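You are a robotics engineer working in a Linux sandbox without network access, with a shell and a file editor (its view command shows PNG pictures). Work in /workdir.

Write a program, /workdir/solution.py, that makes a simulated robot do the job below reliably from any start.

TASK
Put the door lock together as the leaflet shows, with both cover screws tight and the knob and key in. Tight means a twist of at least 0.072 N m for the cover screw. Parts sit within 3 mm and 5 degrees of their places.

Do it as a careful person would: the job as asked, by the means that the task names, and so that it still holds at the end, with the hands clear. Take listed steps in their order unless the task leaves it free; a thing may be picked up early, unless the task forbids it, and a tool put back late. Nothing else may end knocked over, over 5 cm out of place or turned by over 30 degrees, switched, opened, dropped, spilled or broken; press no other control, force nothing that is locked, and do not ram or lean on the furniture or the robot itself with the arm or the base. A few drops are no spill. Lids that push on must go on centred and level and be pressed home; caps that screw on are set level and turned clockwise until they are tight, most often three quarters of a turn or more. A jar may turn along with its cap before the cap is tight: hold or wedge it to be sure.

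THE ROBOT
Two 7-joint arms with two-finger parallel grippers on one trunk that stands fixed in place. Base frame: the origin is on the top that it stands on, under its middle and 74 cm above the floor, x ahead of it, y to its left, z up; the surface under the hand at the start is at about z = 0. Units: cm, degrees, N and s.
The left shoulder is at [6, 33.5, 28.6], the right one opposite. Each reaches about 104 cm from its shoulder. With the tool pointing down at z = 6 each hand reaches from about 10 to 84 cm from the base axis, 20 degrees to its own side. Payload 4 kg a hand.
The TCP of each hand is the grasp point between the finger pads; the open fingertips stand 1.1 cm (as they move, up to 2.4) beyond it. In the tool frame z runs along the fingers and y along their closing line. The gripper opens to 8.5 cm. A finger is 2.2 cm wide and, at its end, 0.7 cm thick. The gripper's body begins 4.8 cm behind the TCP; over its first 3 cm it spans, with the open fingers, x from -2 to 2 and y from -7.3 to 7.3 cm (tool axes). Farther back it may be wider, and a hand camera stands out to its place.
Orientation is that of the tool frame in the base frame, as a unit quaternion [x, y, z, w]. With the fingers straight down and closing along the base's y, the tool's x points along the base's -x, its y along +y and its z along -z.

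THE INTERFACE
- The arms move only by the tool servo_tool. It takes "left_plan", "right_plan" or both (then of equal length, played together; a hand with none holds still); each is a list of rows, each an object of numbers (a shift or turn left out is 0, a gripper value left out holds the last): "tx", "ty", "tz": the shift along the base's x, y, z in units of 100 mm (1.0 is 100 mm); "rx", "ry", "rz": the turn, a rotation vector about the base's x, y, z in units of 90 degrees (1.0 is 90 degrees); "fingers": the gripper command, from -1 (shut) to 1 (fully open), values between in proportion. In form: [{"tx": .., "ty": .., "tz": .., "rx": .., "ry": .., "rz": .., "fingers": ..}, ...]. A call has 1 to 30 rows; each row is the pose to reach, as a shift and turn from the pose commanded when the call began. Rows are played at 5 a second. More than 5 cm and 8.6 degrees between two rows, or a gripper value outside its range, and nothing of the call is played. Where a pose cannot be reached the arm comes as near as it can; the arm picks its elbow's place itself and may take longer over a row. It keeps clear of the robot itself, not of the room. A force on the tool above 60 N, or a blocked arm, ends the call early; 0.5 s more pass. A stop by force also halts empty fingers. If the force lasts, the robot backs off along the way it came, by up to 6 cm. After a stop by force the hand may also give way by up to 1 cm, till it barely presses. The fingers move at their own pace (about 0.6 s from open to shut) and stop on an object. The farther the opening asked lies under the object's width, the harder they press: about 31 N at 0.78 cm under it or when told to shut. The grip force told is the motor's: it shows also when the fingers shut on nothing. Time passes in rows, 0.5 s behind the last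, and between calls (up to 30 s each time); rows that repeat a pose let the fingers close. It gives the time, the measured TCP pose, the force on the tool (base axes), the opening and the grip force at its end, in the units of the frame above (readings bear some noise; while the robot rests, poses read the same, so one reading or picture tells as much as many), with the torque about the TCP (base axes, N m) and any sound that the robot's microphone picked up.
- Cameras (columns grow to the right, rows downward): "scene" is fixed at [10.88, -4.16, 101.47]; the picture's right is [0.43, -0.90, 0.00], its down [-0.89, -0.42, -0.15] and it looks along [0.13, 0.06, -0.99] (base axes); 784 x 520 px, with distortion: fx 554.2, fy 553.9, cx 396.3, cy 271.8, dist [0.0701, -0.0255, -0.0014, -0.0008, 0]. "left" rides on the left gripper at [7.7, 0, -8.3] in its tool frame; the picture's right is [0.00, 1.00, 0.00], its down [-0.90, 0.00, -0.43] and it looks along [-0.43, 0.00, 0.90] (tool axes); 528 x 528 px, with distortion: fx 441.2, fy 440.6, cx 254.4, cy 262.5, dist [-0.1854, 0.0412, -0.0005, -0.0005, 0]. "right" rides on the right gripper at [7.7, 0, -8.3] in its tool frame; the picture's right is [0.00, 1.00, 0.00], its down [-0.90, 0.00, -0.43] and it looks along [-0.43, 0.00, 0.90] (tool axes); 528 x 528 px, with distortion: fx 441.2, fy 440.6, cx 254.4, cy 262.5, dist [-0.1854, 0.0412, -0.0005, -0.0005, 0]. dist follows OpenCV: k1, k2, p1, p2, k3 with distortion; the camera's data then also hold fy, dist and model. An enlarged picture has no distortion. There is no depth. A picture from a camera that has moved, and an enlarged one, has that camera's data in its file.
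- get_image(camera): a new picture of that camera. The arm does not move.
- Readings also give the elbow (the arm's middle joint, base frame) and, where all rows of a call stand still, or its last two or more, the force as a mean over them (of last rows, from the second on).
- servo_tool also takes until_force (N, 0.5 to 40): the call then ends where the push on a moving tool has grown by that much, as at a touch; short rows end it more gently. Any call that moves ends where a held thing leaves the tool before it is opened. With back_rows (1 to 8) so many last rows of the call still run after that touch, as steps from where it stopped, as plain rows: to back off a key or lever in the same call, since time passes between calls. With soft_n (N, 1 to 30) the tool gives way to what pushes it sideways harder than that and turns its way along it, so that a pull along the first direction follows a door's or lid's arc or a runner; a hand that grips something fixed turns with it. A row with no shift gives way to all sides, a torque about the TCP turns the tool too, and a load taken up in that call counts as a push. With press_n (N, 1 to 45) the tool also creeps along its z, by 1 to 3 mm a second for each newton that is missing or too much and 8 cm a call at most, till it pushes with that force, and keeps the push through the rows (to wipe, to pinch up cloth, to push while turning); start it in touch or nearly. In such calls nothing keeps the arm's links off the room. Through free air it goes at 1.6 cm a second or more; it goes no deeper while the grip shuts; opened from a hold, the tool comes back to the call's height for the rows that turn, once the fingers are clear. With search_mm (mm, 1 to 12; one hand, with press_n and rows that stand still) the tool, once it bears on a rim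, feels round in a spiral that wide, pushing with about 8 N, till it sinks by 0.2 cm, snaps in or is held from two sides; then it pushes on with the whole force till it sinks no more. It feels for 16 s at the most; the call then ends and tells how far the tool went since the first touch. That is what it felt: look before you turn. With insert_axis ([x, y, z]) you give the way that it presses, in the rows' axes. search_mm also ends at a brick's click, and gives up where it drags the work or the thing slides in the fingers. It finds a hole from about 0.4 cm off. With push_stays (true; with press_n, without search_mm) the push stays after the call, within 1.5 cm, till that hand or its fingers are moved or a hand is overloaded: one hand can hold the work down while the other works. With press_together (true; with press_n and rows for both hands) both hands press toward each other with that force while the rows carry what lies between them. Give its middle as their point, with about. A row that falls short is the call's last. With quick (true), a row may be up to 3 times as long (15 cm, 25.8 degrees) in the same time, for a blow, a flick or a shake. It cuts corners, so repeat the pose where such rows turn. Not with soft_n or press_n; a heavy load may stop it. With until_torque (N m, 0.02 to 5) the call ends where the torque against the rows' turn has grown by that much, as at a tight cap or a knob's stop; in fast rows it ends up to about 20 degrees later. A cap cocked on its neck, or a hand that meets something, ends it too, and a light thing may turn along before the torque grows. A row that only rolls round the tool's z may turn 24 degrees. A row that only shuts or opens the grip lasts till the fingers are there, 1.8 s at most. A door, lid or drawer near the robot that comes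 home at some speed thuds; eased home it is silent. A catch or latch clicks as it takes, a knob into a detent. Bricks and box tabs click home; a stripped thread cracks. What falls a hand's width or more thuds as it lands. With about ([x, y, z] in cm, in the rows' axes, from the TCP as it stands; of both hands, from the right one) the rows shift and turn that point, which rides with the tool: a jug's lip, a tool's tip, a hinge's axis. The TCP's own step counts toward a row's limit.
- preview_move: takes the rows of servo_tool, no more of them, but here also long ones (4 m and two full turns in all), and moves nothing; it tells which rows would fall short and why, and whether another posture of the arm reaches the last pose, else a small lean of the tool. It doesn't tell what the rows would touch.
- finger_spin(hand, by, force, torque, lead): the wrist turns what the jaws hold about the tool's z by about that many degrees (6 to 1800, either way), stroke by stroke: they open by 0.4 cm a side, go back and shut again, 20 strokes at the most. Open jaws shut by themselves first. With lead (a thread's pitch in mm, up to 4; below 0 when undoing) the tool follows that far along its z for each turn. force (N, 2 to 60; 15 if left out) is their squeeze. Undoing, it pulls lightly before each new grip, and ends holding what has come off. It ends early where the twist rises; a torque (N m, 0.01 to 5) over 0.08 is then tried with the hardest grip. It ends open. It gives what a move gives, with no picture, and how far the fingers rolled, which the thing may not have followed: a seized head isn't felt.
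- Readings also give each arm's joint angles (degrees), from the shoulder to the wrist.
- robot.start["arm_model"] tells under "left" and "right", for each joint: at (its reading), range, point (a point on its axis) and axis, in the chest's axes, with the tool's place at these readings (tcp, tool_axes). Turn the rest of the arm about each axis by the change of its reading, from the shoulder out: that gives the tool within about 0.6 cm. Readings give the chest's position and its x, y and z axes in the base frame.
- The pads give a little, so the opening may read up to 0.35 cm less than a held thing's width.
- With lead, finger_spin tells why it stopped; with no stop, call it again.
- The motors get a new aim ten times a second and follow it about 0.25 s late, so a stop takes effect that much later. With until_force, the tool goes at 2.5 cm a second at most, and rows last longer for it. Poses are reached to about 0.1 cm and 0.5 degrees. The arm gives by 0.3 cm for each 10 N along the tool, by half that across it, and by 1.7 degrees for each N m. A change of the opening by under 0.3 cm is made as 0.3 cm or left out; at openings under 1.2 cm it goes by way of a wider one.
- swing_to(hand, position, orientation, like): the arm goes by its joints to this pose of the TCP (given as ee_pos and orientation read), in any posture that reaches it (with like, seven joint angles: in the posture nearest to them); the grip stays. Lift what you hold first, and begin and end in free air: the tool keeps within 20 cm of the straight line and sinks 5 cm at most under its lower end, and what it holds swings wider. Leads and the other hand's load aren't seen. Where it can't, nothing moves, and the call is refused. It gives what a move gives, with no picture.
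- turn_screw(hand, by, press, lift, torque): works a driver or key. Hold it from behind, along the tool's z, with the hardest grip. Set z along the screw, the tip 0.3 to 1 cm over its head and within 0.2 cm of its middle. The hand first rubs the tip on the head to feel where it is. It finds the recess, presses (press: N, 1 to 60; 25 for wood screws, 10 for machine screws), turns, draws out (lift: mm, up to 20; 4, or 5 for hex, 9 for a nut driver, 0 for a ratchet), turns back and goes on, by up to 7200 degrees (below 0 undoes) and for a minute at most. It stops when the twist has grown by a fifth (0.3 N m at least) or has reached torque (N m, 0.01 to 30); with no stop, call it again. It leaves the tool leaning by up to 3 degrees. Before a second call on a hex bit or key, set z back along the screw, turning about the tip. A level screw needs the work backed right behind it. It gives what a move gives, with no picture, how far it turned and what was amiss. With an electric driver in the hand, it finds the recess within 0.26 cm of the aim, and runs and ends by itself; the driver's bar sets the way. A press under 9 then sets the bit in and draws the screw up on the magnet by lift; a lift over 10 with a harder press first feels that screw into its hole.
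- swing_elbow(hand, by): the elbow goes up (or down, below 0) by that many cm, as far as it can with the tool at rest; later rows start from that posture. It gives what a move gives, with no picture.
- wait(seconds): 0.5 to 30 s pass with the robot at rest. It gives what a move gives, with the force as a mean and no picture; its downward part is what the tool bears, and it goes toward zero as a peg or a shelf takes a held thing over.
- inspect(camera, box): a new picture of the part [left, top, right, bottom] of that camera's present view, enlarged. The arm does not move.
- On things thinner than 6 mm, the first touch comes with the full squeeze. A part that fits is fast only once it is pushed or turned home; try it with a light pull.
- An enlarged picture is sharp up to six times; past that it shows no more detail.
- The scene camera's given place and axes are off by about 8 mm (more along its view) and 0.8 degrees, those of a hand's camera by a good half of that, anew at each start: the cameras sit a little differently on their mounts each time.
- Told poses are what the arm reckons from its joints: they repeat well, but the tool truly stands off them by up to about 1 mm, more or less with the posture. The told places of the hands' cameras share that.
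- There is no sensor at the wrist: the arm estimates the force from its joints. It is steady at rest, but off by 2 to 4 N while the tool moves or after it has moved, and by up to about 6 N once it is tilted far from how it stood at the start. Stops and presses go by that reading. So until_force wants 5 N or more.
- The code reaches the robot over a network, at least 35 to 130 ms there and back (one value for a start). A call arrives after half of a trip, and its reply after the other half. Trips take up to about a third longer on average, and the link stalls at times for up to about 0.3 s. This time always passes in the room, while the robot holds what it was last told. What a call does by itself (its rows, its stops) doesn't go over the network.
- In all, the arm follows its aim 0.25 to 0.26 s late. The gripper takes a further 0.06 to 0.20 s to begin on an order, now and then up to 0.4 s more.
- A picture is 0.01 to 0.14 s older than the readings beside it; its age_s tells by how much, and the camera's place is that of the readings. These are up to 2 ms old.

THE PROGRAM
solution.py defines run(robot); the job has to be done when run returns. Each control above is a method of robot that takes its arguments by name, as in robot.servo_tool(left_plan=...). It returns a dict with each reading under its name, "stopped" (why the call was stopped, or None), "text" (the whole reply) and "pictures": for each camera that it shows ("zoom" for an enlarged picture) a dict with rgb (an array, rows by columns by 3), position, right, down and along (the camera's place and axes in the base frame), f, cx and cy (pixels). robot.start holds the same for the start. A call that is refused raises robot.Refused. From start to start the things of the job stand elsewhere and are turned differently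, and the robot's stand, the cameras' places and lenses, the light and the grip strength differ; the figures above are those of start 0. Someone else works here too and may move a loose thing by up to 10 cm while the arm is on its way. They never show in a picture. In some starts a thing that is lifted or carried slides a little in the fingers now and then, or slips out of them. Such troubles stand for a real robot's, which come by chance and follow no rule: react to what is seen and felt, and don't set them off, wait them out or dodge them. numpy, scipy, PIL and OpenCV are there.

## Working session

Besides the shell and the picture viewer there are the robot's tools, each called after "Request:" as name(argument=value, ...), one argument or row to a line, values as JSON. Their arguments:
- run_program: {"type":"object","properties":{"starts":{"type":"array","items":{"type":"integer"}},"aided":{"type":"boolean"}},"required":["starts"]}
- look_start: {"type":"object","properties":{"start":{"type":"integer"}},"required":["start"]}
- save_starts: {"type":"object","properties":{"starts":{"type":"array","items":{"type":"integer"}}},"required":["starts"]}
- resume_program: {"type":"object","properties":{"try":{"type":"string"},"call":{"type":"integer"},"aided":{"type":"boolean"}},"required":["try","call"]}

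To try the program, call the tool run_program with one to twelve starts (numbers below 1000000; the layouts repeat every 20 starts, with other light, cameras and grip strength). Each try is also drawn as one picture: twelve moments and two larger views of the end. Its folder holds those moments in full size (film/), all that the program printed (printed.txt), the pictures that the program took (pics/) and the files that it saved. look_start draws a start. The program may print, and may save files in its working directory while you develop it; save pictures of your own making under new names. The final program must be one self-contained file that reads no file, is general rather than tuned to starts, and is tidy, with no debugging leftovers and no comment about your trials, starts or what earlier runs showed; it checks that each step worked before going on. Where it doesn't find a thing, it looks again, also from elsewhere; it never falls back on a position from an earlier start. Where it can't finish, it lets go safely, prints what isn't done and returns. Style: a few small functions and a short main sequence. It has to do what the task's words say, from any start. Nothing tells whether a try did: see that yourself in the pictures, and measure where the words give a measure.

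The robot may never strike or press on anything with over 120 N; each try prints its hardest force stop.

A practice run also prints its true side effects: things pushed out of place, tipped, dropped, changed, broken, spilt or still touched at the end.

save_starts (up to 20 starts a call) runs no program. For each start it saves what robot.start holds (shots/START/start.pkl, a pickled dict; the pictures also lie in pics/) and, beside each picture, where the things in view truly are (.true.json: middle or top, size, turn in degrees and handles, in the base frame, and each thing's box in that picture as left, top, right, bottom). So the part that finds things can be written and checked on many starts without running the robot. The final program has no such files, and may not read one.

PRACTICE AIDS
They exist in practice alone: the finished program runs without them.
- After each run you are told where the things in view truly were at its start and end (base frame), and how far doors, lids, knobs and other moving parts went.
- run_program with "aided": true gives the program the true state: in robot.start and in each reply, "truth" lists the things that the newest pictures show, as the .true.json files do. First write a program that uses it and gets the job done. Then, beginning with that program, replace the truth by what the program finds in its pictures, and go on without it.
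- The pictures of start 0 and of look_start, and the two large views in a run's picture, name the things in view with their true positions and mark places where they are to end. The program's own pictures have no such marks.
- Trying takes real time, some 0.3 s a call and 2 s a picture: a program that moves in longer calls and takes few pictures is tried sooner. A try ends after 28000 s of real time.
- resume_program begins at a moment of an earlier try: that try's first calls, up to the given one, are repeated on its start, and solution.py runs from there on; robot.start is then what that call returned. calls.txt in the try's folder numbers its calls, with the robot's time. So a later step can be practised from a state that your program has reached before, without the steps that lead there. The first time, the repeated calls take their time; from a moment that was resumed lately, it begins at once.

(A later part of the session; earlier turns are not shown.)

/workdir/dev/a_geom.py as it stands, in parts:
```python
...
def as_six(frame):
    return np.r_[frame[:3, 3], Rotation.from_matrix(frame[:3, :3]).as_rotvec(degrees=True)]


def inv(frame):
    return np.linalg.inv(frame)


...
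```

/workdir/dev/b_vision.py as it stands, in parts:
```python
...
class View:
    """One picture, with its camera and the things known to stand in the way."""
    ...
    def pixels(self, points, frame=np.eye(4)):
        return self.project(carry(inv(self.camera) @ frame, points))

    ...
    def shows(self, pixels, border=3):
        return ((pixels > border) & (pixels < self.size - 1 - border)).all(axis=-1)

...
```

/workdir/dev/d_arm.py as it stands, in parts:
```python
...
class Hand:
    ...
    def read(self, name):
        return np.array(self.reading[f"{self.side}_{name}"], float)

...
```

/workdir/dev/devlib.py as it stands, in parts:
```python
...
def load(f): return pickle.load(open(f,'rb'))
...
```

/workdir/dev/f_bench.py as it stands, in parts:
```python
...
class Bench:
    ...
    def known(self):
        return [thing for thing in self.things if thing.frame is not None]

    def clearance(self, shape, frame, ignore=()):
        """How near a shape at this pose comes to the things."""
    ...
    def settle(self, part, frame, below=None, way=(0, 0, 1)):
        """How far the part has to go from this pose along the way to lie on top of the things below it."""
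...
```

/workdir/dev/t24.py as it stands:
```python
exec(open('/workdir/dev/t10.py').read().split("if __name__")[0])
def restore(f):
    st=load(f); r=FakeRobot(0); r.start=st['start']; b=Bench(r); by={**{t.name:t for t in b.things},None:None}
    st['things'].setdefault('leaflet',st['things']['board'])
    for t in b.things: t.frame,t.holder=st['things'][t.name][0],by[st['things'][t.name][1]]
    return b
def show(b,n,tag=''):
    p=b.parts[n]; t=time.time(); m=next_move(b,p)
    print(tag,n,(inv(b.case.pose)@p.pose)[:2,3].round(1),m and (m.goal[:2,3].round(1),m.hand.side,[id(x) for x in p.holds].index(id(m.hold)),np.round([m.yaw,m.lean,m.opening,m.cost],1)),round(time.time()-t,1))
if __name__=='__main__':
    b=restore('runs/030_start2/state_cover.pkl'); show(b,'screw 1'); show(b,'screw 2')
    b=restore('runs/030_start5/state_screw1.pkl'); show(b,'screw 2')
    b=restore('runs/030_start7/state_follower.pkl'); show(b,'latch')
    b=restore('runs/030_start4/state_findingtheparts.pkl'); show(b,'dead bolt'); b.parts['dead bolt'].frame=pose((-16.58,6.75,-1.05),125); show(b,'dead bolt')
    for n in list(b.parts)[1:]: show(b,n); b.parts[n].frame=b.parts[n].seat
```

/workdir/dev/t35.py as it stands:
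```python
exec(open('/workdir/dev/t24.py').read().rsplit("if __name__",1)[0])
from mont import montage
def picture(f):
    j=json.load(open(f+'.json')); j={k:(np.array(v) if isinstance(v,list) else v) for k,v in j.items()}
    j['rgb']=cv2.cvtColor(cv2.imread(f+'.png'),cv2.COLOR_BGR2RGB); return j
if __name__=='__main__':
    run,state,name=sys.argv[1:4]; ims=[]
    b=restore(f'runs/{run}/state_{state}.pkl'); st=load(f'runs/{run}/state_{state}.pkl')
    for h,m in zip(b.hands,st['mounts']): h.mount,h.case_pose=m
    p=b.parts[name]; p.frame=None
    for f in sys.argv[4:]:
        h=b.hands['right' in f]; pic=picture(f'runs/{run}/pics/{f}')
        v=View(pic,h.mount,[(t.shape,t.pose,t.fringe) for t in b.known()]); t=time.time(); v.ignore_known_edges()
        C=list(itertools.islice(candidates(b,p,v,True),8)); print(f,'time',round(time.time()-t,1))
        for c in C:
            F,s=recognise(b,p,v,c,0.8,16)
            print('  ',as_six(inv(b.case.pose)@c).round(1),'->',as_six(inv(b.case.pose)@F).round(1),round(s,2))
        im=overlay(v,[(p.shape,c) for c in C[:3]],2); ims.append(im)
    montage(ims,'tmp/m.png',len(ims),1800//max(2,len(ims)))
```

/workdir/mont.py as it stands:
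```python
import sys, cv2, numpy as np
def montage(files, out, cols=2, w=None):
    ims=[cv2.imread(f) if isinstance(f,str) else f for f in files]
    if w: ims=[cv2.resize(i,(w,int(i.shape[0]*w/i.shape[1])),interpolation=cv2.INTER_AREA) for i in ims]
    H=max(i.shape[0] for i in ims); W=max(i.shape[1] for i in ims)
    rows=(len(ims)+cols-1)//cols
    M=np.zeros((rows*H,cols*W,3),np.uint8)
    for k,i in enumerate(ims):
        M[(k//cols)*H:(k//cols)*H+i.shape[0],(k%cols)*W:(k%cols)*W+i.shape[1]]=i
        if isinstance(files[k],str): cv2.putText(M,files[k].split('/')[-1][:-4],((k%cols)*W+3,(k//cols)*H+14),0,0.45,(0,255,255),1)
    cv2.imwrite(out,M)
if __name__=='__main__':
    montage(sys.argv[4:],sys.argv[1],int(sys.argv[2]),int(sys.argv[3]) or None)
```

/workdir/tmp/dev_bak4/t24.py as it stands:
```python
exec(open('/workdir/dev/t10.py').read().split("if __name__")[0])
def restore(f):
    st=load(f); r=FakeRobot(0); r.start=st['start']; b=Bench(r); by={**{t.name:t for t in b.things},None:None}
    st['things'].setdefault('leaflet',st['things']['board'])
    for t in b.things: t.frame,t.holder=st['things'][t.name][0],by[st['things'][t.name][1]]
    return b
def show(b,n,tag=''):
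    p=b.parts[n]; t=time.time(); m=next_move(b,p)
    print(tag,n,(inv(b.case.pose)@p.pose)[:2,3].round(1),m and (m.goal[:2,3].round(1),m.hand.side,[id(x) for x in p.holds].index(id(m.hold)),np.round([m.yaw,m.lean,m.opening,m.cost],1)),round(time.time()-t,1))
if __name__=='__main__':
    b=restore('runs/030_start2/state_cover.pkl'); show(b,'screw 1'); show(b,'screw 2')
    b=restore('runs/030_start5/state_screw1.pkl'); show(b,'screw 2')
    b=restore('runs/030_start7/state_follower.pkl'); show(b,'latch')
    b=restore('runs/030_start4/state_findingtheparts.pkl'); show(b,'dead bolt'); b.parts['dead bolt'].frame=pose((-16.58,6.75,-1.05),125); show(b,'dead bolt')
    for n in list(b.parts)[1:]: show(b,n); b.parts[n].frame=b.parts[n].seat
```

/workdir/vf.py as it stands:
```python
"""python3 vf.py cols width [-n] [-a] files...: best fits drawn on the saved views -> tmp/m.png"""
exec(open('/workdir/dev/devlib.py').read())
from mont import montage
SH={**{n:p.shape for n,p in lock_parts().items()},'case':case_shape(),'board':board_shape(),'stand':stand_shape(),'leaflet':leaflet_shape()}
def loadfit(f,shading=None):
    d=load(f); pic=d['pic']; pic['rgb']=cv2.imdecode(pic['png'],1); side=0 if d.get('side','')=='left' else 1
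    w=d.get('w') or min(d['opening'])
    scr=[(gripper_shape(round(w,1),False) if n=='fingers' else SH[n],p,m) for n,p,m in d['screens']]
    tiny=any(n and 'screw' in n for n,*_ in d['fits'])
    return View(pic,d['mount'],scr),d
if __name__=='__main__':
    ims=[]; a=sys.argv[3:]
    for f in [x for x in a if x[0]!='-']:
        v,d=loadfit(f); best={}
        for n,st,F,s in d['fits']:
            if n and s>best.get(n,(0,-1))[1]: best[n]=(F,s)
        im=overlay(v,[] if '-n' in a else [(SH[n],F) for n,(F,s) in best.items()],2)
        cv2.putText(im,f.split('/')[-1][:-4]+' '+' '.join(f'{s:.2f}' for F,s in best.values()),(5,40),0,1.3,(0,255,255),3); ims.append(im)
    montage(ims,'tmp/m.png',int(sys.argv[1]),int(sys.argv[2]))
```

View /workdir/runs/036_start4/film.png

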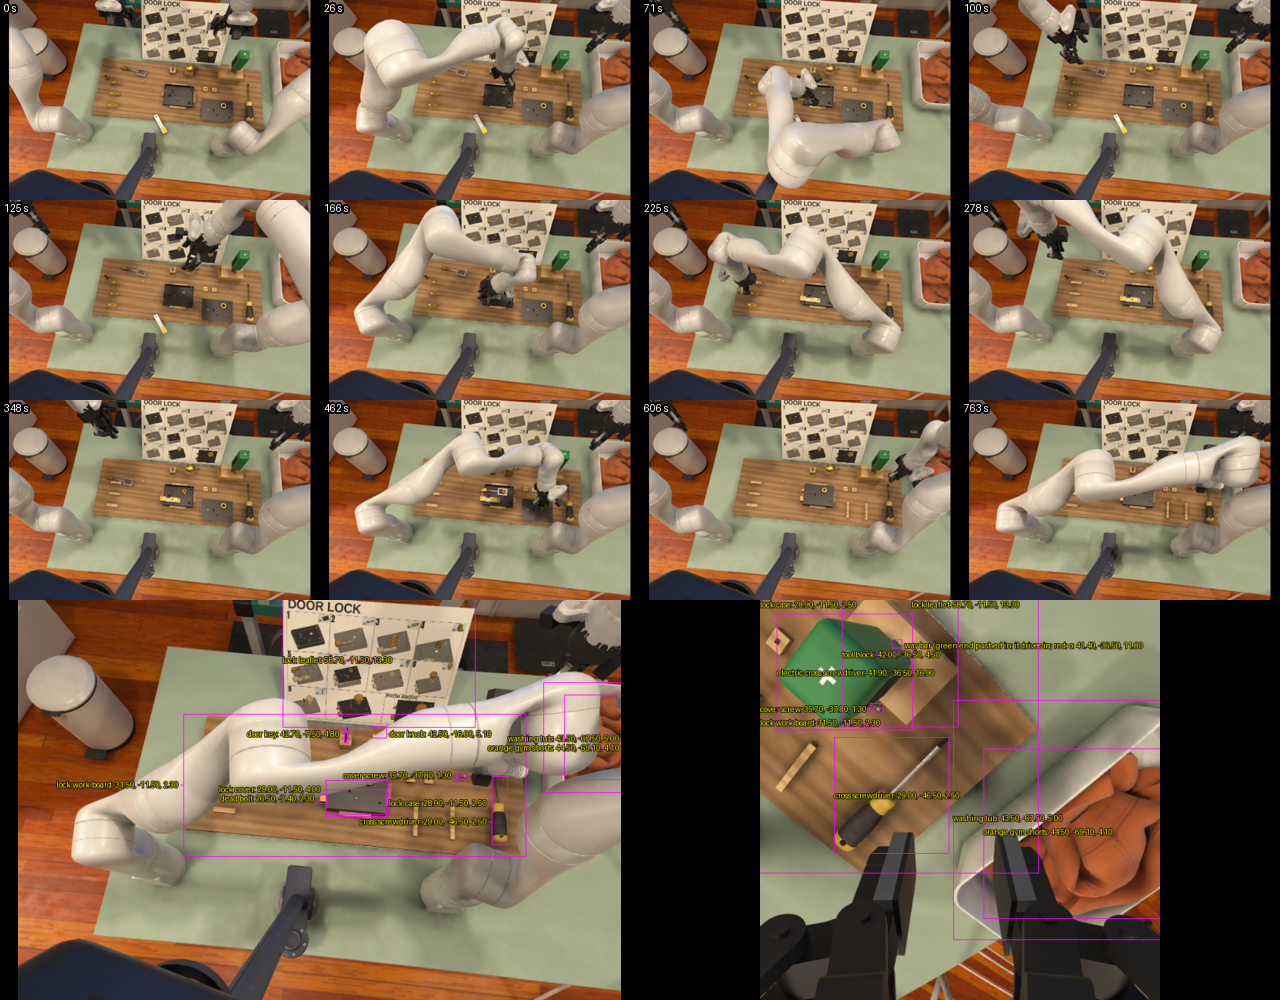

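```bash
cd /workdir && awk '/===== findingtheparts/{exit} 1' runs/036_start4/log.txt | cut -c1-130 | grep -E "screw" | head -50; grep -h "examine screw" runs/036_start4/log.txt | head -0
```

```text
[45] examine screw 1 l 0.38 0.42 12.77 28.42 1.27 | 76.0 55.3 -86.3 NO
[46] examine screw 1 l 0.43 0.56 12.52 17.55 1.10 | -59.8 66.3 68.0 NO
[47] examine screw 1 l 0.49 0.49 9.06 18.19 1.10 | -51.5 70.7 58.5 NO
[48] examine screw 1 l 0.38 0.38 13.42 22.46 1.10 | 76.0 55.3 -86.3 NO
[49] examine screw 2 l 0.42 0.42 12.77 28.42 1.27 | 76.0 55.3 -86.3 NO
[50] examine screw 2 l 0.44 0.55 12.52 17.55 1.10 | -59.8 66.3 68.0 NO
[51] examine screw 2 l 0.49 0.49 9.06 18.19 1.10 | -51.5 70.7 58.5 NO
[52] examine screw 2 l 0.39 0.39 13.42 22.46 1.10 | 76.0 55.3 -86.3 NO
[61] examine screw 1 l 0.23 0.23 5.19 33.05 1.27 | -68.0 61.2 77.3 NO
[62] examine screw 1 l 0.22 0.33 3.42 33.05 1.27 | -59.8 66.3 68.0 NO
[63] examine screw 1 l 0.35 0.35 13.35 22.69 1.10 | 76.0 55.3 -86.3 NO
[64] examine screw 1 l 0.36 0.29 9.89 23.20 1.08 | 67.9 61.2 -77.2 NO
[65] examine screw 2 l 0.23 0.23 5.19 33.05 1.27 | -68.0 61.2 77.3 NO
[66] examine screw 2 l 0.26 0.32 3.42 33.05 1.27 | -59.8 66.3 68.0 NO
[67] examine screw 2 l 0.37 0.37 13.35 22.69 1.10 | 76.0 55.3 -86.3 NO
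[68] examine screw 2 l 0.33 0.28 9.89 23.20 1.08 | 67.9 61.2 -77.2 NO
[76] examine screw 1 r 0.38 0.55 10.98 18.24 1.08 | 8.7 82.4 -9.9 0.64
[77] examine screw 1 r 0.39 0.38 13.15 22.44 1.10 | 67.8 61.3 -77.1 NO
[78] examine screw 1 r 0.32 0.38 10.03 22.91 1.10 | 67.8 61.3 -77.1 NO
[79] examine screw 1 r 0.36 0.36 12.64 17.83 1.10 | -112.8 11.6 128.2 NO
[80] examine screw 2 r 0.30 0.33 12.59 17.61 1.08 | -59.9 66.3 68.1 NO
[81] examine screw 2 r 0.37 0.38 13.15 22.44 1.10 | 67.8 61.3 -77.1 NO
[82] examine screw 2 r 0.34 0.38 10.03 22.91 1.10 | 67.8 61.3 -77.1 NO
[83] examine screw 2 r 0.37 0.38 9.01 18.00 1.10 | -51.6 70.7 58.6 NO
[91] examine screw 2 r 0.62 16.25 -10.21 0.16 | -50.5 71.2 57.4 0.75
```

```bash
cd /workdir && awk '/===== cover/{f=1} f' runs/036_start5/log.txt | grep -v STOP | cut -c1-150 | head -42; echo; awk '/===== finding/{f=1} f' runs/036_start11/log.txt | grep -v STOP | cut -c1-150 | head -70
```

```text
[272] ===== cover t 358.3
[272] PLAN screw 1 6.03 -23.23 0.16 | -110.5 15.6 125.6 -> [0.  4.5] left hold 0 [164.   42.7   2.5   1.7]
[277] examine screw 1 l 0.73 5.88 -23.19 0.16 | -110.2 16.0 125.3 0.80
[279] examine screw 1 l 0.68 5.81 -23.24 0.16 | -109.7 16.7 124.8 0.75
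[281] creep 1.92 True left [ 0.02 -0.02  0.14] F [1.1 2.8 3.3]
[282] shut 0.88 35.5
[282] pick True w [0.88, 2.29]
[286]  reg 0.95 0.95 0.06 0.07 -0.01 | -0.0 -0.0 -0.1
[287] measure 0.54 (7: 0.78) 0.55 hand 0.17 -0.08 0.38 | 1.2 -0.0 -0.5  off 0.06 0.08 3.29 | 0.9 0.7 79.7 w 0.88
[289]  reg 0.93 0.94 -0.02 0.01 0.04 | -0.0 0.0 0.0
[290] measure 0.59 (7: 0.82) 0.61 hand 0.01 -0.05 0.03 | -3.2 0.0 1.4  off 0.04 0.01 1.55 | -2.9 -2.1 81.7 w 0.88
[292] creep 0.81 False left [ 0.04 -0.    0.41] F [0.4 2.2 1.5]
[293] creep -0.30 True left [ 0.02 -0.02 -0.08] F [0.9 2.3 1.2]
[294] creep 0.68 False left [-0.03 -0.    0.46] F [-0.3  2.1  2.3]
[295] creep -0.30 True left [ 0.02 -0.02  0.04] F [0.3 1.4 2.2]
[296] creep 0.80 False left [-0.06 -0.04  0.47] F [0.3 1.1 3.6]
[297] creep -0.30 True left [0.06 0.03 0.02] F [0.6 1.7 0.3]
[298] creep 0.79 False left [0.07 0.01 0.68] F [-0.1  1.9  1.3]
[299] creep -0.30 True left [-0.08  0.03 -0.06] F [-0.1  1.3  0.9]
[300] creep 0.92 False left [-0.02  0.05  0.46] F [-1.3  3.1  1.9]
[301] creep -0.30 True left [ 0.09 -0.06  0.01] F [-0.8  2.4  0.1]
[302] creep 0.77 False left [ 0.   -0.05  0.45] F [-0.1  2.6  0.9]
[303] creep -0.30 True left [-0.03  0.13  0.04] F [0.3 4.4 1.6]
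[304] creep 0.79 False left [0.03 0.05 0.69] F [-0.2  3.7  2.9]
[305] creep -0.30 True left [ 0.02  0.03 -0.05] F [0.3 1.8 0.6]
[306] creep 0.94 False left [-0.01 -0.05  0.88] F [0.5 1.8 1.8]
[307] creep -0.30 True left [-0.04  0.03 -0.01] F [-0.2  2.2  0.1]
[308] creep 1.17 False left [-0.03 -0.02  0.67] F [0.4 1.1 1.2]
[309]  reg 0.87 0.87 -0.01 -0.08 -0.03 | 0.0 0.0 0.2
[310] measure 0.53 (7: 0.78) 0.60 hand 0.05 0.09 0.11 | 1.8 0.0 -0.8  off -0.15 -0.15 1.51 | 1.7 1.5 78.9 w 0.88
[314]  reg 0.96 0.96 0.01 -0.06 0.02 | 0.0 -0.0 0.0
[315] measure 0.49 (7: 0.69) 0.52 hand 0.01 -0.05 0.02 | -0.6 -0.0 0.3  off 0.07 0.09 3.06 | -0.7 -0.3 80.0 w 0.88
[317]  reg 0.91 0.91 -0.01 0.02 -0.06 | -0.0 0.0 0.0
[318] measure 0.51 (7: 0.76) 0.57 hand -0.02 0.09 -0.04 | 2.8 -0.1 -1.3  off -0.02 -0.02 1.54 | 2.2 1.7 78.8 w 0.88
[320] creep 0.87 False left [-0.05 -0.04  0.54] F [-0.8  2.1  1.2]
[321] creep -0.30 True left [0.04 0.04 0.03] F [-1.3  1.3  0.5]
[322] creep 0.92 False left [-0.01  0.02  0.77] F [-1.2  1.5  1.3]
[323] creep -0.30 True left [0.06 0.02 0.06] F [0.4 2.1 0.4]
[324] creep 1.13 False left [ 0.09 -0.02  1.08] F [0.4 1.3 1.7]
[325] creep -0.30 True left [-0.07 -0.04  0.04] F [ 0.5  2.9 -1.1]
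[326] creep 1.42 False left [-0.07 -0.05  1.08] F [0.3 3.4 1.2]
[327] creep -0.30 True left [ 0.02  0.09 -0.  ] F [-0.2  3.2 -0.5]

[76] ===== findingtheparts t 130.2
[76] PLAN dead bolt -15.32 19.27 -0.36 | -0.2 0.6 -69.5 -> [-2.4  0. ] right hold 0 [200.5   0.    4.2   1.3]
[80] examine dead bolt r 0.52 (3: 0.93) 0.77 -15.35 19.34 -0.05 | -0.6 0.2 -69.6 0.93
[82] examine dead bolt r 0.83 (3: 0.89) 0.78 -15.24 19.39 0.11 | -0.1 0.0 -69.4 0.83
[84] creep 1.58 True left [ 0.04 -0.01  0.01] F [0.4 0.2 0.3]
[85] shut 2.6 37.1
[85] pick True w [8.52, 2.6]
[87] DROPPED dead bolt -2.35 -0.06 4.64 | -0.3 -0.3 0.1 w 0.0 None
[94]  reg 0.79 0.78 -0.01 -0.01 -0.02 | -0.0 -0.0 0.0
[95] examine dead bolt r 0.49 (33: 0.73) 0.26 -1.65 1.17 0.71 | -0.5 -17.7 1.2 0.73
[95] PLAN dead bolt -1.65 1.17 0.71 | -0.5 -17.7 1.2 -> [-2.4  0. ] left hold 0 [ 91.4 -10.    4.2   1.1]
[103] examine dead bolt l 0.36 (66: 0.60) 0.35 -1.52 1.03 0.74 | 2.8 -18.2 2.9 0.60
[105] examine dead bolt l 0.21 (66: 0.58) 0.19 -1.53 1.03 0.60 | 3.1 -21.1 2.1 0.58
[107] creep 2.75 True left [ 0.05 -0.03 -0.05] F [-1.1 -0.7 -1.2]
[108] shut 2.64 37.7
[108] pick True w [2.64, 8.48]
[111]  reg 0.79 0.80 0.02 0.01 -0.01 | -0.0 0.0 -0.0
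[112] measure 0.23 (56: 0.48) 0.37 hand 0.21 0.47 -1.09 | 5.1 -10.2 -0.2  off 0.14 0.43 3.01 | 5.0 -10.3 -0.6 w 2.64
[115]  reg 0.81 0.81 0.03 -0.03 0.01 | -0.0 0.0 -0.0
[116] measure 0.51 (56: 0.55) 0.39 hand 0.06 -0.06 0.06 | -0.2 0.0 0.5  off 0.05 -0.03 4.13 | -0.1 0.2 0.8 w 2.64
[118]  reg 0.80 0.80 0.01 0.02 0.02 | 0.0 0.0 0.0
[119] measure 0.55 (56: 0.56) 0.40 hand 0.03 0.03 0.01 | 0.1 0.3 0.3  off 0.04 -0.04 2.57 | 0.0 0.4 0.1 w 2.64
[121] creep 2.73 False left [0.02 0.01 0.07] F [ 0.4 -1.2 -1.6]
[122]  reg 0.76 0.76 -0.03 0.00 -0.01 | -0.0 0.0 0.0
[123] measure 0.48 (56: 0.62) 0.39 hand -0.12 -0.04 -0.04 | 0.3 0.3 -0.6  off -0.05 -0.02 -0.10 | 0.6 0.1 -0.7 w 2.64
[126]  reg 0.80 0.80 0.01 -0.01 -0.02 | -0.0 0.0 -0.0
[127] examine dead bolt l 0.62 (66: 0.63) 0.62 -2.39 -0.08 0.45 | 0.0 -0.0 -0.4 0.62
[127] ===== deadbolt t 222.7
[127] PLAN lever 1 4.40 31.05 0.80 | 0.0 -0.0 -0.0 -> [-2.4  0. ] left hold 0 [90.2  0.   3.8  1.1]
[132] examine lever 1 l 0.99 (3: 0.99) 0.99 4.45 30.99 0.86 | -0.0 -0.0 0.1 0.99
[134] examine lever 1 l 1.00 (3: 1.00) 1.00 4.48 30.96 0.88 | -0.0 -0.0 0.0 1.00
[136] creep 1.23 True left [ 0.    0.01 -0.01] F [-0.4 -0.2 -1.9]
[137] shut 2.2 37.4
[137] pick True w [2.2, 8.48]
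[140]  reg 0.76 0.76 -0.04 0.03 0.01 | -0.0 -0.0 0.1
[141] measure 0.38 0.94 hand -0.14 0.07 0.04 | -0.2 1.1 -0.2  off -0.06 -0.00 3.76 | -0.4 0.7 -0.0 w 2.20
[143]  reg 0.75 0.75 0.00 -0.03 0.01 | 0.0 -0.0 -0.0
[144] measure 0.93 0.93 hand 0.02 -0.03 0.01 | -0.2 1.2 0.1  off 0.02 0.02 2.28 | -0.1 1.6 -0.0 w 2.20
[146] creep 2.02 False left [-0.03 -0.05  0.98] F [-0.4 -0.1 -3.5]
[147] creep -0.30 True left [0.02 0.05 0.03] F [-2.1 -0.5 -2.4]
[148] creep 1.36 False left [0.05 0.06 1.03] F [-2.   0.2 -0.6]
[149] creep -0.30 True left [-0.04 -0.01  0.02] F [-3.1  0.2 -0.7]
[150] creep 1.36 False left [-0.04 -0.02  1.05] F [-2.3 -0.8 -0.5]
[151] creep -0.30 True left [ 0.07  0.02 -0.  ] F [-0.6 -1.6 -2. ]
[152] creep 1.34 False left [0.04 0.01 1.04] F [-0.1 -1.7 -1.2]
[153] creep -0.30 True left [-0.06  0.07 -0.01] F [-2.4  0.3 -2.4]
[154] creep 1.33 False left [-0.   -0.01  1.04] F [-2.   0.  -1.6]
[155] creep -0.30 True left [ 0.03 -0.11  0.02] F [-0.7 -2.4 -3.4]
[156] creep 1.36 False left [ 0.07 -0.12  1.03] F [-0.7 -1.3 -1.4]
[157] creep -0.30 True left [-0.02  0.1  -0.01] F [ 0.6 -0.7 -2.6]
[158] creep 1.32 False left [-0.01  0.06  1.  ] F [ 0.5  0.  -2.6]
[159] creep -0.30 True left [-0.05 -0.1  -0.02] F [-0.9 -3.4 -4. ]
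[160] creep 1.29 False left [-0.01 -0.08  1.04] F [-0.9 -2.8 -1.9]
[161] creep -0.30 True left [ 0.03  0.13 -0.04] F [ 2.  -1.8 -3.7]
[162] creep 1.29 False left [0.05 0.04 1.01] F [ 0.  -2.  -1.7]
[163]  reg 0.83 0.83 0.01 -0.00 0.02 | -0.0 0.0 -0.2
[164] measure 0.91 0.91 hand -0.00 0.02 -0.04 | 1.7 0.2 -0.2  off -0.07 -0.00 1.13 | 1.8 0.2 0.1 w 2.20
[168]  reg 0.77 0.77 -0.03 0.00 -0.02 | -0.0 -0.0 0.0
[169] measure 0.92 0.92 hand -0.01 -0.01 0.00 | -0.1 -0.3 -0.0  off 0.00 -0.07 3.70 | 0.2 -0.4 -0.3 w 2.20
[171]  reg 0.80 0.80 0.03 0.01 -0.00 | -0.0 -0.0 -0.0
[172] measure 0.89 0.89 hand 0.04 -0.04 0.02 | -0.0 0.1 0.0  off -0.07 0.11 2.23 | -0.0 0.3 -0.2 w 2.20
[174] creep 2.00 False left [ 0.03 -0.07  1.01] F [-0.3 -0.2 -2.5]
[175] creep -0.30 True left [0.01 0.03 0.04] F [-0.1 -1.9 -3.8]
[176] creep 1.40 False left [0.03 0.03 1.07] F [ 0.4 -1.8 -3.1]
[177] creep -0.30 True left [-0.08 -0.01 -0.02] F [-2.7  0.1 -1.7]
[178] creep 1.35 False left [-0.07 -0.04  1.09] F [-2.1  0.4 -1.6]
[179] creep -0.30 True left [ 0.11 -0.07 -0.01] F [ 0.9 -2.6 -3.4]
[180] creep 1.38 False left [ 0.15 -0.06  1.06] F [-0.8 -1.5 -1.3]
[181] creep -0.30 True left [-0.13  0.09 -0.02] F [-1.5 -0.1 -2.6]
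[182] creep 1.34 False left [-0.03  0.08  1.07] F [-0.5 -0.9 -0.7]
```

```bash
cd /workdir && python3 vf.py 4 480 runs/036_start11/fits/{095_ex0,105_ex0,127_ex0,164_me1}.pkl runs/036_start5/fits/{287_me1,290_me1,310_me1,318_me1}.pkl; ls runs/036_start11/fits | grep -E "^(095|105|127|164)"
```

```text
095_ex0.pkl
105_ex0.pkl
127_ex0.pkl
164_me0.pklTraceback (most recent call last):
  File "/workdir/vf.py", line 14, in <module>
    v,d=loadfit(f); best={}
        ~~~~~~~^^^
  File "/workdir/vf.py", line 6, in loadfit
    d=load(f); pic=d['pic']; pic['rgb']=cv2.imdecode(pic['png'],1); side=0 if d.get('side','')=='left' else 1
  File "<string>", line 3, in load
FileNotFoundError: [Errno 2] No such file or directory: 'runs/036_start11/fits/164_me1.pkl'
```

```bash
cd /workdir && python3 vf.py 4 480 runs/036_start11/fits/{095_ex0,105_ex0,127_ex0,164_me0}.pkl runs/036_start5/fits/{287_me0,290_me0,310_me0,318_me0}.pkl
```

```text
(no output)
```

View /workdir/tmp/m.png

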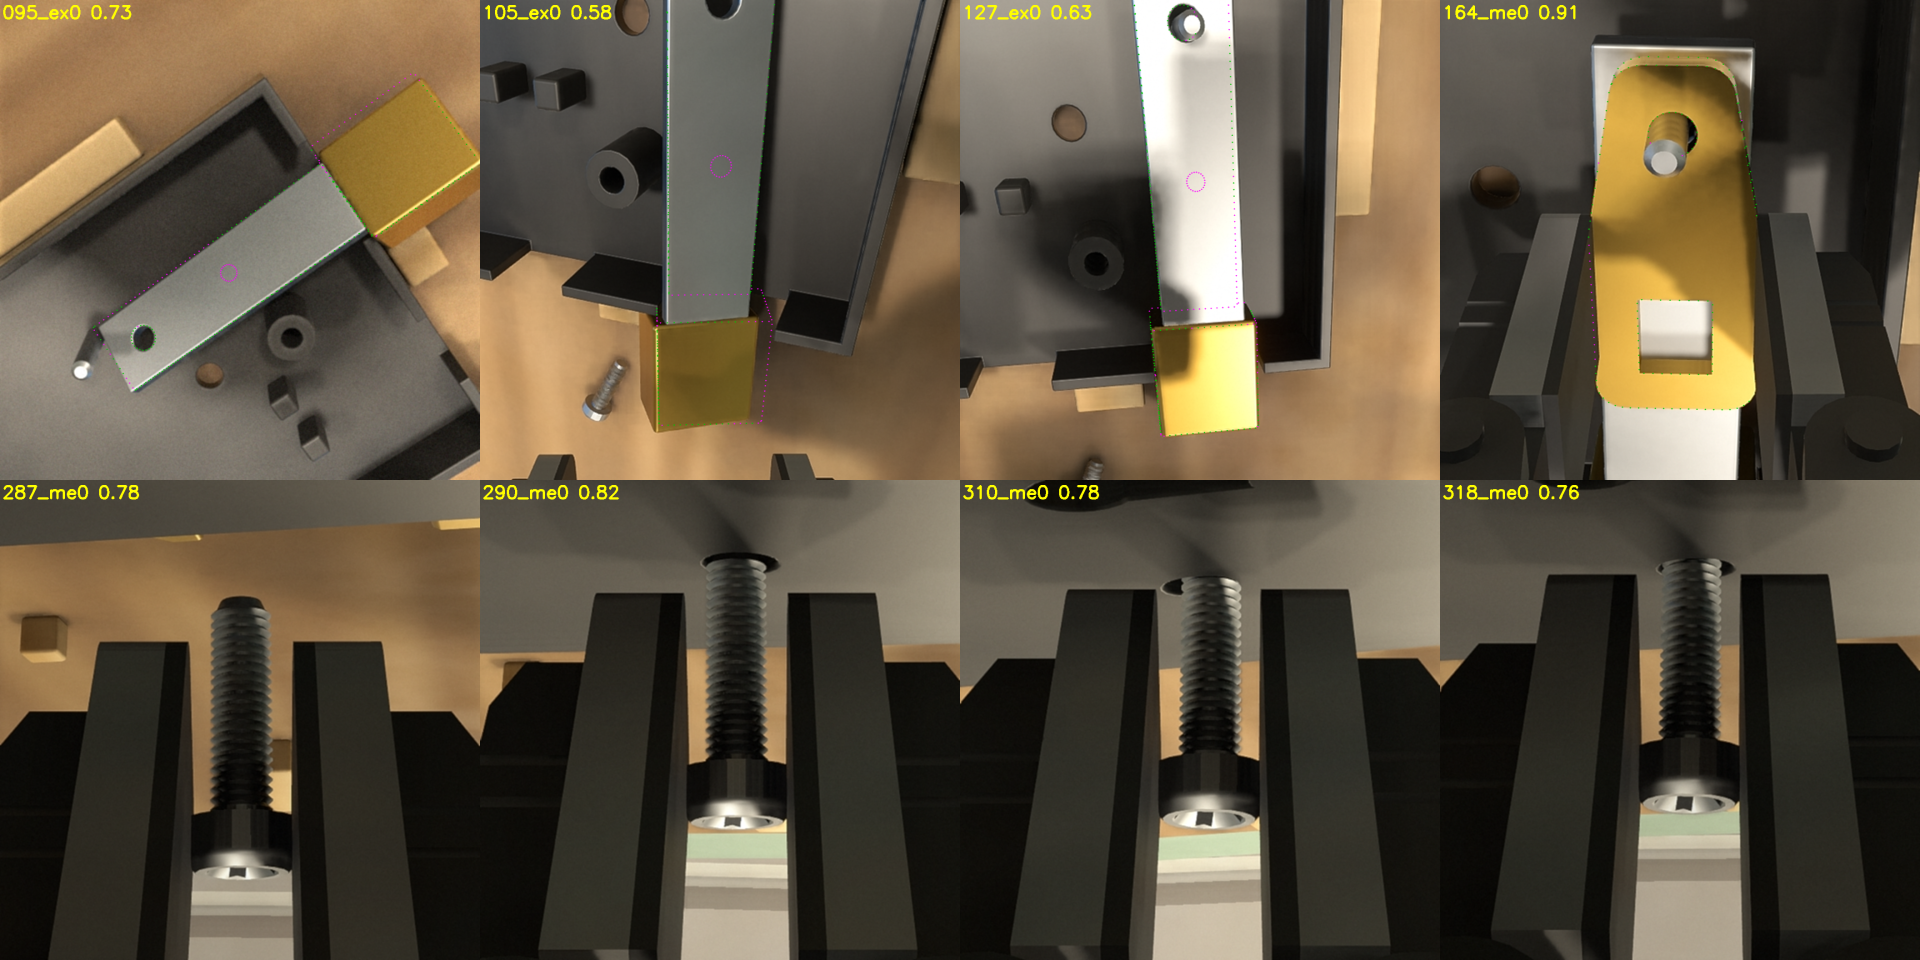

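```bash
cd /workdir && awk '/===== tightening/{f=1} f' runs/036_start2/log.txt | grep -v STOP | cut -c1-150 | head -36;  awk '/===== lever3/{f=1} /===== follower/{exit} f' runs/036_start2/log.txt | grep -v STOP | cut -c1-150 | grep -v creep; echo; awk '/===== screw1/{f=1} f' runs/036_start14/log.txt | grep -v STOP | cut -c1-130 | head -40; grep "examine latch" runs/036_start13/log.txt | cut -c1-120 | awk '{print}' | sort -t'(' -k2 | head -0; grep "examine latch" runs/036_start13/log.txt | cut -c1-120 | head -24
```

```text
[450] ===== tightening t 764.4
[450] PLAN knob 2.75 15.68 -0.07 | -0.0 0.0 9.7 -> [ 2.4 -2.7] left hold 0 [227.4  10.    6.4   1.1]
[457] examine knob l 0.99 0.98 2.22 15.57 0.09 | -0.0 0.0 12.4 0.99
[459] examine knob l 0.92 0.90 2.22 15.61 0.13 | -0.0 0.0 12.4 0.92
[461] creep 3.56 True left [0.06 0.04 0.05] F [-0.3 -0.7  0.4]
[462] shut 4.76 40.5
[462] pick True w [4.76, 4.63]
[464]  reg  0.00 -0.00 0.00 | -0.0 -0.0 -0.0
[465] measure 0.95 0.97 hand -0.15 -0.18 0.02 | -1.3 1.7 0.0  off -2.60 16.49 3.54 | -1.5 1.7 -0.0 w 4.76
[468]  reg  0.00 -0.00 0.00 | -0.0 -0.0 -0.0
[469] measure 0.96 0.97 hand -0.09 -0.01 -0.01 | -0.4 0.6 0.0  off -6.45 22.63 3.56 | -0.4 0.4 30.1 w 4.76
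[473]  reg 0.87 0.87 -0.01 -0.06 -0.02 | 0.0 0.0 -0.1
[474] measure 0.98 0.99 hand -0.01 -0.08 0.01 | -0.1 0.1 -0.0  off 0.01 -0.06 5.01 | -0.4 0.2 0.1 w 4.76
[476]  reg 0.83 0.83 0.00 0.02 -0.01 | 0.0 -0.0 -0.1
[477] measure 0.99 0.99 hand -0.04 0.03 -0.02 | 0.2 0.3 0.0  off -0.03 0.03 3.47 | 0.5 0.4 0.3 w 4.76
[479] creep 3.61 False left [0.03 0.05 2.29] F [-2.1  1.6  0.7]
[480] creep -0.30 True left [-0.06  0.03 -0.  ] F [-0.5  0.1 -3.3]
[481] creep 2.64 False left [-0.05 -0.03  2.35] F [-0.8  0.9  0. ]
[482] creep -0.30 True left [-0.06  0.02 -0.06] F [-2.4  0.1 -2.8]
[483] creep 2.59 False left [0.08 0.04 2.35] F [-2.4 -0.8 -1.6]
[484] creep -0.30 True left [-0.07 -0.03 -0.01] F [-0.5 -0.2 -2.3]
[485] creep 2.64 False left [ 0.05 -0.03  2.16] F [-0.5 -1.1 -0.5]
[486] creep -0.30 True left [-0.13  0.01 -0.02] F [-1.1 -0.4 -3.4]
[487] creep 2.44 False left [-0.08 -0.    2.13] F [-0.3 -0.5 -0.6]
[488] creep -0.30 True left [-0.02  0.06 -0.04] F [-0.7 -1.6 -2.4]
[489] creep 2.39 False left [ 0.1  -0.08  2.14] F [-1.  -0.6 -0.2]
[490] creep -0.30 True left [-0.07  0.11  0.04] F [-1.9  0.9 -2.6]
[491] creep 2.48 False left [-0.05  0.04  2.19] F [-0.6 -0.5 -2.6]
[492] creep -0.30 True left [-0.08  0.07 -0.02] F [-0.2 -1.2 -3.5]
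[493] creep 2.47 False left [-0.06 -0.07  2.15] F [-0.8 -1.5 -0.1]
[494] creep -0.30 True left [-0.04  0.11 -0.05] F [ 0.5 -1.5 -3.5]
[495] creep 2.40 False left [0.1  0.05 2.14] F [ 0.1 -1.1  0. ]
[496]  reg 0.85 0.85 0.01 0.00 -0.00 | 0.0 -0.0 -0.1
[497] measure 0.94 0.96 hand -0.09 0.00 0.03 | 0.1 1.3 0.0  off -0.22 0.06 2.03 | 0.3 1.3 0.1 w 4.76
[501]  reg 0.79 0.80 -0.00 -0.01 0.01 | 0.0 -0.0 0.0
[502] measure 0.95 0.98 hand 0.02 -0.03 0.00 | -0.0 -0.2 0.0  off -0.04 -0.08 5.00 | -0.0 -0.1 -0.3 w 4.76
[188] ===== lever3 t 259.0
[188] PLAN follower 13.75 30.98 0.00 | -0.0 0.0 -20.4 -> [ 2.4 -2.7] left hold 0 [219.5   0.    3.4   1.1]
[196] examine follower l 0.88 (4: 0.89) 0.88 13.86 30.83 -0.00 | -0.0 -0.0 -22.7 0.88
[198] examine follower l 0.85 (4: 0.86) 0.86 13.88 30.85 0.04 | -0.0 -0.0 -19.8 0.85
[201] shut 1.77 40.5
[201] pick True w [1.77, 2.68]
[204]  reg 0.70 0.70 0.02 0.02 -0.01 | -0.0 -0.0 0.0
[205] measure 0.90 0.90 hand -0.02 0.01 0.04 | 0.4 0.3 -0.1  off -0.02 -0.05 2.08 | 0.6 0.5 -0.1 w 1.77
[207]  reg 0.71 0.72 -0.00 0.02 -0.00 | -0.0 -0.0 0.0
[208] measure 0.90 0.90 hand 0.02 0.01 0.02 | 0.0 0.1 0.0  off 0.05 0.02 0.61 | -0.2 0.1 -0.2 w 1.77
[227]  reg 0.76 0.76 -0.03 -0.04 0.02 | 0.0 -0.0 -0.1
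[228] measure 0.92 0.92 hand -0.02 -0.04 -0.04 | -0.3 0.3 -0.1  off -0.14 -0.03 0.41 | -0.2 0.6 0.1 w 1.77
[232]  reg 0.72 0.72 0.02 0.01 -0.03 | -0.0 -0.0 -0.0
[233] measure 0.93 0.93 hand 0.01 -0.00 0.00 | -0.1 -0.2 0.1  off -0.05 -0.06 2.12 | -0.2 -0.0 0.1 w 1.77
[235]  reg 0.73 0.74 0.01 0.02 0.01 | -0.0 -0.0 0.0
[236] measure 0.92 0.92 hand -0.00 0.02 0.01 | 0.1 0.1 -0.0  off 0.04 0.00 0.53 | 0.2 -0.4 0.1 w 1.77
[239]  reg 0.73 0.73 0.01 -0.01 0.01 | 0.0 0.0 0.1
[240] measure 0.92 0.93 hand -0.01 -0.01 -0.02 | -0.2 -0.0 0.1  off -0.01 -0.06 0.04 | -0.3 -0.1 0.0 w 1.77
[243]  reg 0.75 0.75 -0.03 0.00 -0.02 | -0.0 -0.0 -0.1
[244] examine follower l 0.88 (4: 0.89) 0.89 2.40 -2.75 0.09 | -0.0 -0.0 -0.1 0.88

[372] ===== screw1 t 557.5
[372] PLAN screw 2 14.98 18.35 1.08 | 66.5 62.2 -75.5 -> [-3.  -5.8] left hold 0 [-95.1  42.7   1.8   2.3]
[377] examine screw 2 l 0.00 0.00 14.98 18.35 1.08 | 66.5 62.2 -75.5 NO
[377] pick False w [1.8, 1.8]
[389] examine screw 2 l 0.16 0.16 -1.34 2.35 2.72 | 7.7 82.4 -8.8 NO
[400] examine screw 2 l 0.19 0.19 -1.59 2.14 2.72 | -0.9 82.7 1.0 NO
[401] examine screw 2 l 0.38 0.20 -3.69 8.93 2.26 | -0.9 82.7 1.0 NO
[412] examine screw 2 r 0.29 0.30 -1.54 2.14 2.72 | 8.7 82.4 -9.9 NO
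[413] examine screw 2 r 0.22 0.22 2.99 7.19 2.46 | -91.5 40.9 103.9 NO
[417] examine screw 2 r 0.34 0.34 -1.56 1.85 2.72 | 0.1 82.7 -0.1 NO
[421] examine screw 2 r 0.37 0.30 2.15 -34.74 1.77 | -118.9 0.1 135.1 NO
[422] examine screw 2 r 0.18 0.30 -1.46 2.00 2.72 | 8.7 82.4 -9.9 NO
[423] examine screw 2 r 0.29 0.37 3.76 -34.63 1.75 | -118.9 0.1 135.1 NO
[447] examine screw 2 l 0.27 0.27 -10.76 58.16 -0.83 | -0.9 82.7 1.0 NO
[448] examine screw 2 l 0.26 0.27 -11.89 58.00 -0.83 | -0.9 82.7 1.0 NO
[456] examine screw 2 r 0.26 0.37 -0.02 -34.83 1.77 | 0.1 82.7 -0.1 NO
[457] examine screw 2 r 0.26 0.31 1.10 -34.83 1.77 | 0.1 82.7 -0.1 NO
[458] examine screw 2 r 0.22 0.22 4.55 -34.84 1.77 | -118.9 0.1 135.1 NO
[459] examine screw 2 r 0.41 0.39 5.66 -34.84 1.77 | -118.9 0.1 135.1 NO
[459] unfinished screw2 Unfinished('the screw 2 was not found')
[55] examine latch l 0.54 (18: 0.79) 0.40 -5.61 38.72 0.00 | -0.0 -0.0 -91.5 NO
[56] examine latch l 0.37 (33: 0.78) 0.29 -5.59 38.68 0.00 | 0.0 0.0 88.5 NO
[57] examine latch l 0.21 (36: 0.44) 0.33 -5.30 38.52 0.00 | -0.0 -0.0 -179.9 NO
[58] examine latch l 0.17 (66: 0.41) 0.24 -5.93 39.08 1.09 | 0.0 0.0 173.6 NO
[74] examine latch r 0.22 (66: 0.76) 0.73 22.35 -6.61 0.00 | 0.0 0.0 95.1 NO
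[75] examine latch r 0.20 (66: 0.51) 0.29 18.14 -4.82 0.00 | -0.0 -0.0 -94.7 NO
[82] examine latch r 0.31 (66: 0.55) 0.25 22.53 -19.05 0.00 | 0.0 0.0 88.5 NO
[86] examine latch r 0.20 (6: 0.20) 0.12 18.57 -52.58 -1.00 | 0.0 0.0 85.3 NO
[87] examine latch r 0.22 (6: 0.22) 0.20 8.54 -52.57 -1.00 | 0.0 0.0 88.5 NO
[88] examine latch r 0.13 (6: 0.14) 0.12 20.12 -49.82 -1.00 | 0.0 0.0 111.4 NO
[89] examine latch r 0.18 (6: 0.18) 0.17 10.77 -49.20 -1.00 | 0.0 0.0 95.1 NO
[96] examine latch l 0.16 (6: 0.17) 0.15 -1.58 40.22 0.00 | 0.0 0.0 -88.2 NO
[97] examine latch l 0.70 (18: 0.77) 0.75 -5.57 38.61 0.00 | 0.0 0.0 -88.2 NO
[98] examine latch l 0.20 (6: 0.22) 0.09 -1.56 40.31 0.00 | 0.0 0.0 95.1 NO
[102] examine latch l 0.84 (3: 0.84) 0.84 -5.55 38.69 0.00 | -0.0 -0.0 -91.5 NO
[103] examine latch l 0.54 (66: 0.55) 0.53 -5.53 38.84 0.00 | 0.0 0.0 88.5 NO
[104] examine latch l 0.49 (66: 0.57) 0.53 -5.54 38.14 0.00 | 0.0 0.0 95.1 NO
[105] examine latch l 0.40 (66: 0.53) 0.39 -5.99 39.06 0.00 | 0.0 0.0 3.4 NO
[113] examine latch r 0.16 (6: 0.23) 0.11 18.26 -18.19 0.00 | 0.0 0.0 -3.1 NO
[114] examine latch r 0.25 (36: 0.38) 0.17 18.72 -22.60 0.00 | 0.0 0.0 0.2 NO
[115] examine latch r 0.14 (36: 0.39) 0.15 18.46 -3.77 0.00 | -0.0 -0.0 -179.8 NO
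[123] examine latch l 0.67 (18: 0.87) 0.73 -5.77 38.75 0.00 | -0.0 -0.0 -91.5 NO
[124] examine latch l 0.32 (66: 0.41) 0.30 -5.37 39.11 0.00 | 0.0 0.0 173.6 NO
[125] examine latch l 0.43 (18: 0.81) 0.58 -5.56 39.45 0.00 | 0.0 0.0 -84.9 NO
```

View /workdir/runs/036_start13/pics/000_scene.png

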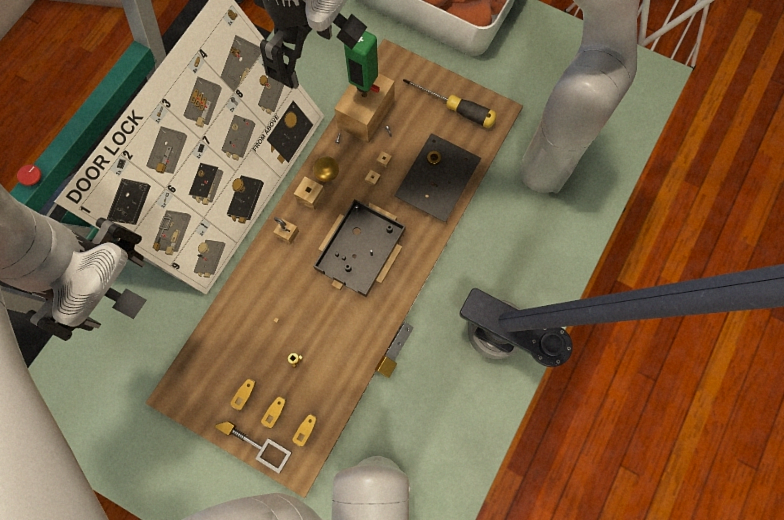

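```bash
cd /workdir && cat > tmp/a.py <<'E'
exec(open('/workdir/dev/t24.py').read().rsplit("if __name__",1)[0])
b=restore('runs/036_start13/state_findingtheparts.pkl'); d=load('runs/036_start13/fits/102_ex0.pkl'); p=b.parts['latch']
for n,s,F,sh in d['fits']:
    print(as_six(inv(b.case.pose)@F).round(2),sh,b.clearance(p.shape,F,[p,b.leaflet,b.board]),b.settle(p,F,[b.board]))
for t in b.known(): print(t.name, as_six(inv(b.case.pose)@t.pose).round(1))
E
python3 tmp/a.py; ls runs/036_start2/pics | awk -F_ '$1>=545 && $1<580' | grep png | tr '\n' ' '; grep -n "inspect\|get_image" runs/036_start2/calls.txt | sed -n '/^46[0-9]/p;/^47[0-9]/p' | cut -c1-150
```

```text
[ -5.68  38.82   0.08   0.     0.   -90.93] 0.8446213578330013 -0.3948981760097334 -0.078125
[ -5.68  38.83   0.07   0.2    0.04 -90.96] 0.839074861583538 -0.39486333569747517 -0.0625
[ -5.68  38.82   0.08   0.     0.   -90.93] 0.8446222964825485 -0.39492162161559435 -0.078125
case [0. 0. 0. 0. 0. 0.]
board [0. 0. 0. 0. 0. 0.]
leaflet [0. 0. 0. 0. 0. 0.]
stand [-29.1   1.4  -1.    0.    0.    0.2]
dead bolt [-14.6   9.2  -0.2   8.1 -24.2  -7.6]
lever 1 [ 4.4 31.   0.8  0.   0.   0. ]
lever 2 [-1.8 31.   0.8  0.   0.   0. ]
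lever 3 [-8.  31.   0.8  0.   0.   0. ]
follower [ -0.1  23.5  -0.    0.    0.  -99.2]
cover [ -6.  -19.5   1.2   0.    0.    0. ]
screw 1 [   2.4   38.8    0.2  118.9    0.  -135.1]
screw 2 [  6.3 -23.2   0.2  27.4  79.4 -31.1]
knob [ 12.   -8.9  -0.    0.    0.  -44.8]
key [13.7  4.   0.2  0.   0.   0. ]
driver [ 13.  -25.    0.6   0.    0.    0. ]
545_left.png 546_zoom.png 550_left.png 551_zoom.png 553_left.png 554_zoom.png 574_left.png 575_zoom.png 579_left.png 465:465 793.9 s inspect
466:466 794.1 s inspect
469:469 797.3 s inspect
470:470 797.5 s inspect
473:473 801.6 s get_image
474:474 802.0 s inspect
476:476 803.6 s get_image
477:477 803.9 s inspect
```

```bash
cd /workdir && cat > tmp/a.py <<'E'
exec(open('/workdir/dev/t35.py').read().rsplit("if __name__",1)[0])
ims=[]; P=np.array([53.2,-4.7,0.3])
for f in sorted(glob.glob('runs/036_start14/pics/*t.json')):
    pic=picture(f[:-5]); v=View(pic)
    if pic['position'][2]<30: continue
    u=v.pixels(P[None])[0]
    if v.shows(u,30) and len(ims)<6:
        x,y=u.astype(int); im=cv2.resize(cv2.cvtColor(np.pad(pic['rgb'],((60,60),(60,60),(0,0))),cv2.COLOR_RGB2BGR)[y:y+120,x:x+120],None,fx=4,fy=4,interpolation=cv2.INTER_CUBIC); ims.append(im); print(f,pic['position'])
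for f in ['545_left','546_zoom','550_left','551_zoom','553_left','554_zoom']: ims.append(cv2.imread(f'runs/036_start2/pics/{f}.png'))
montage(ims,'tmp/m.png',6,320)
E
python3 tmp/a.py
```

```text
runs/036_start14/pics/000_left.json [36.73 11.63 35.32]
runs/036_start14/pics/000_right.json [ 40.33 -25.47  35.42]
runs/036_start14/pics/011_left.json [32.97  8.02 43.04]
runs/036_start14/pics/024_right.json [33.04 -7.9  43.  ]
runs/036_start14/pics/068_left.json [33.33  8.03 43.78]
runs/036_start14/pics/102_right.json [33.52 -8.35 42.31]
```

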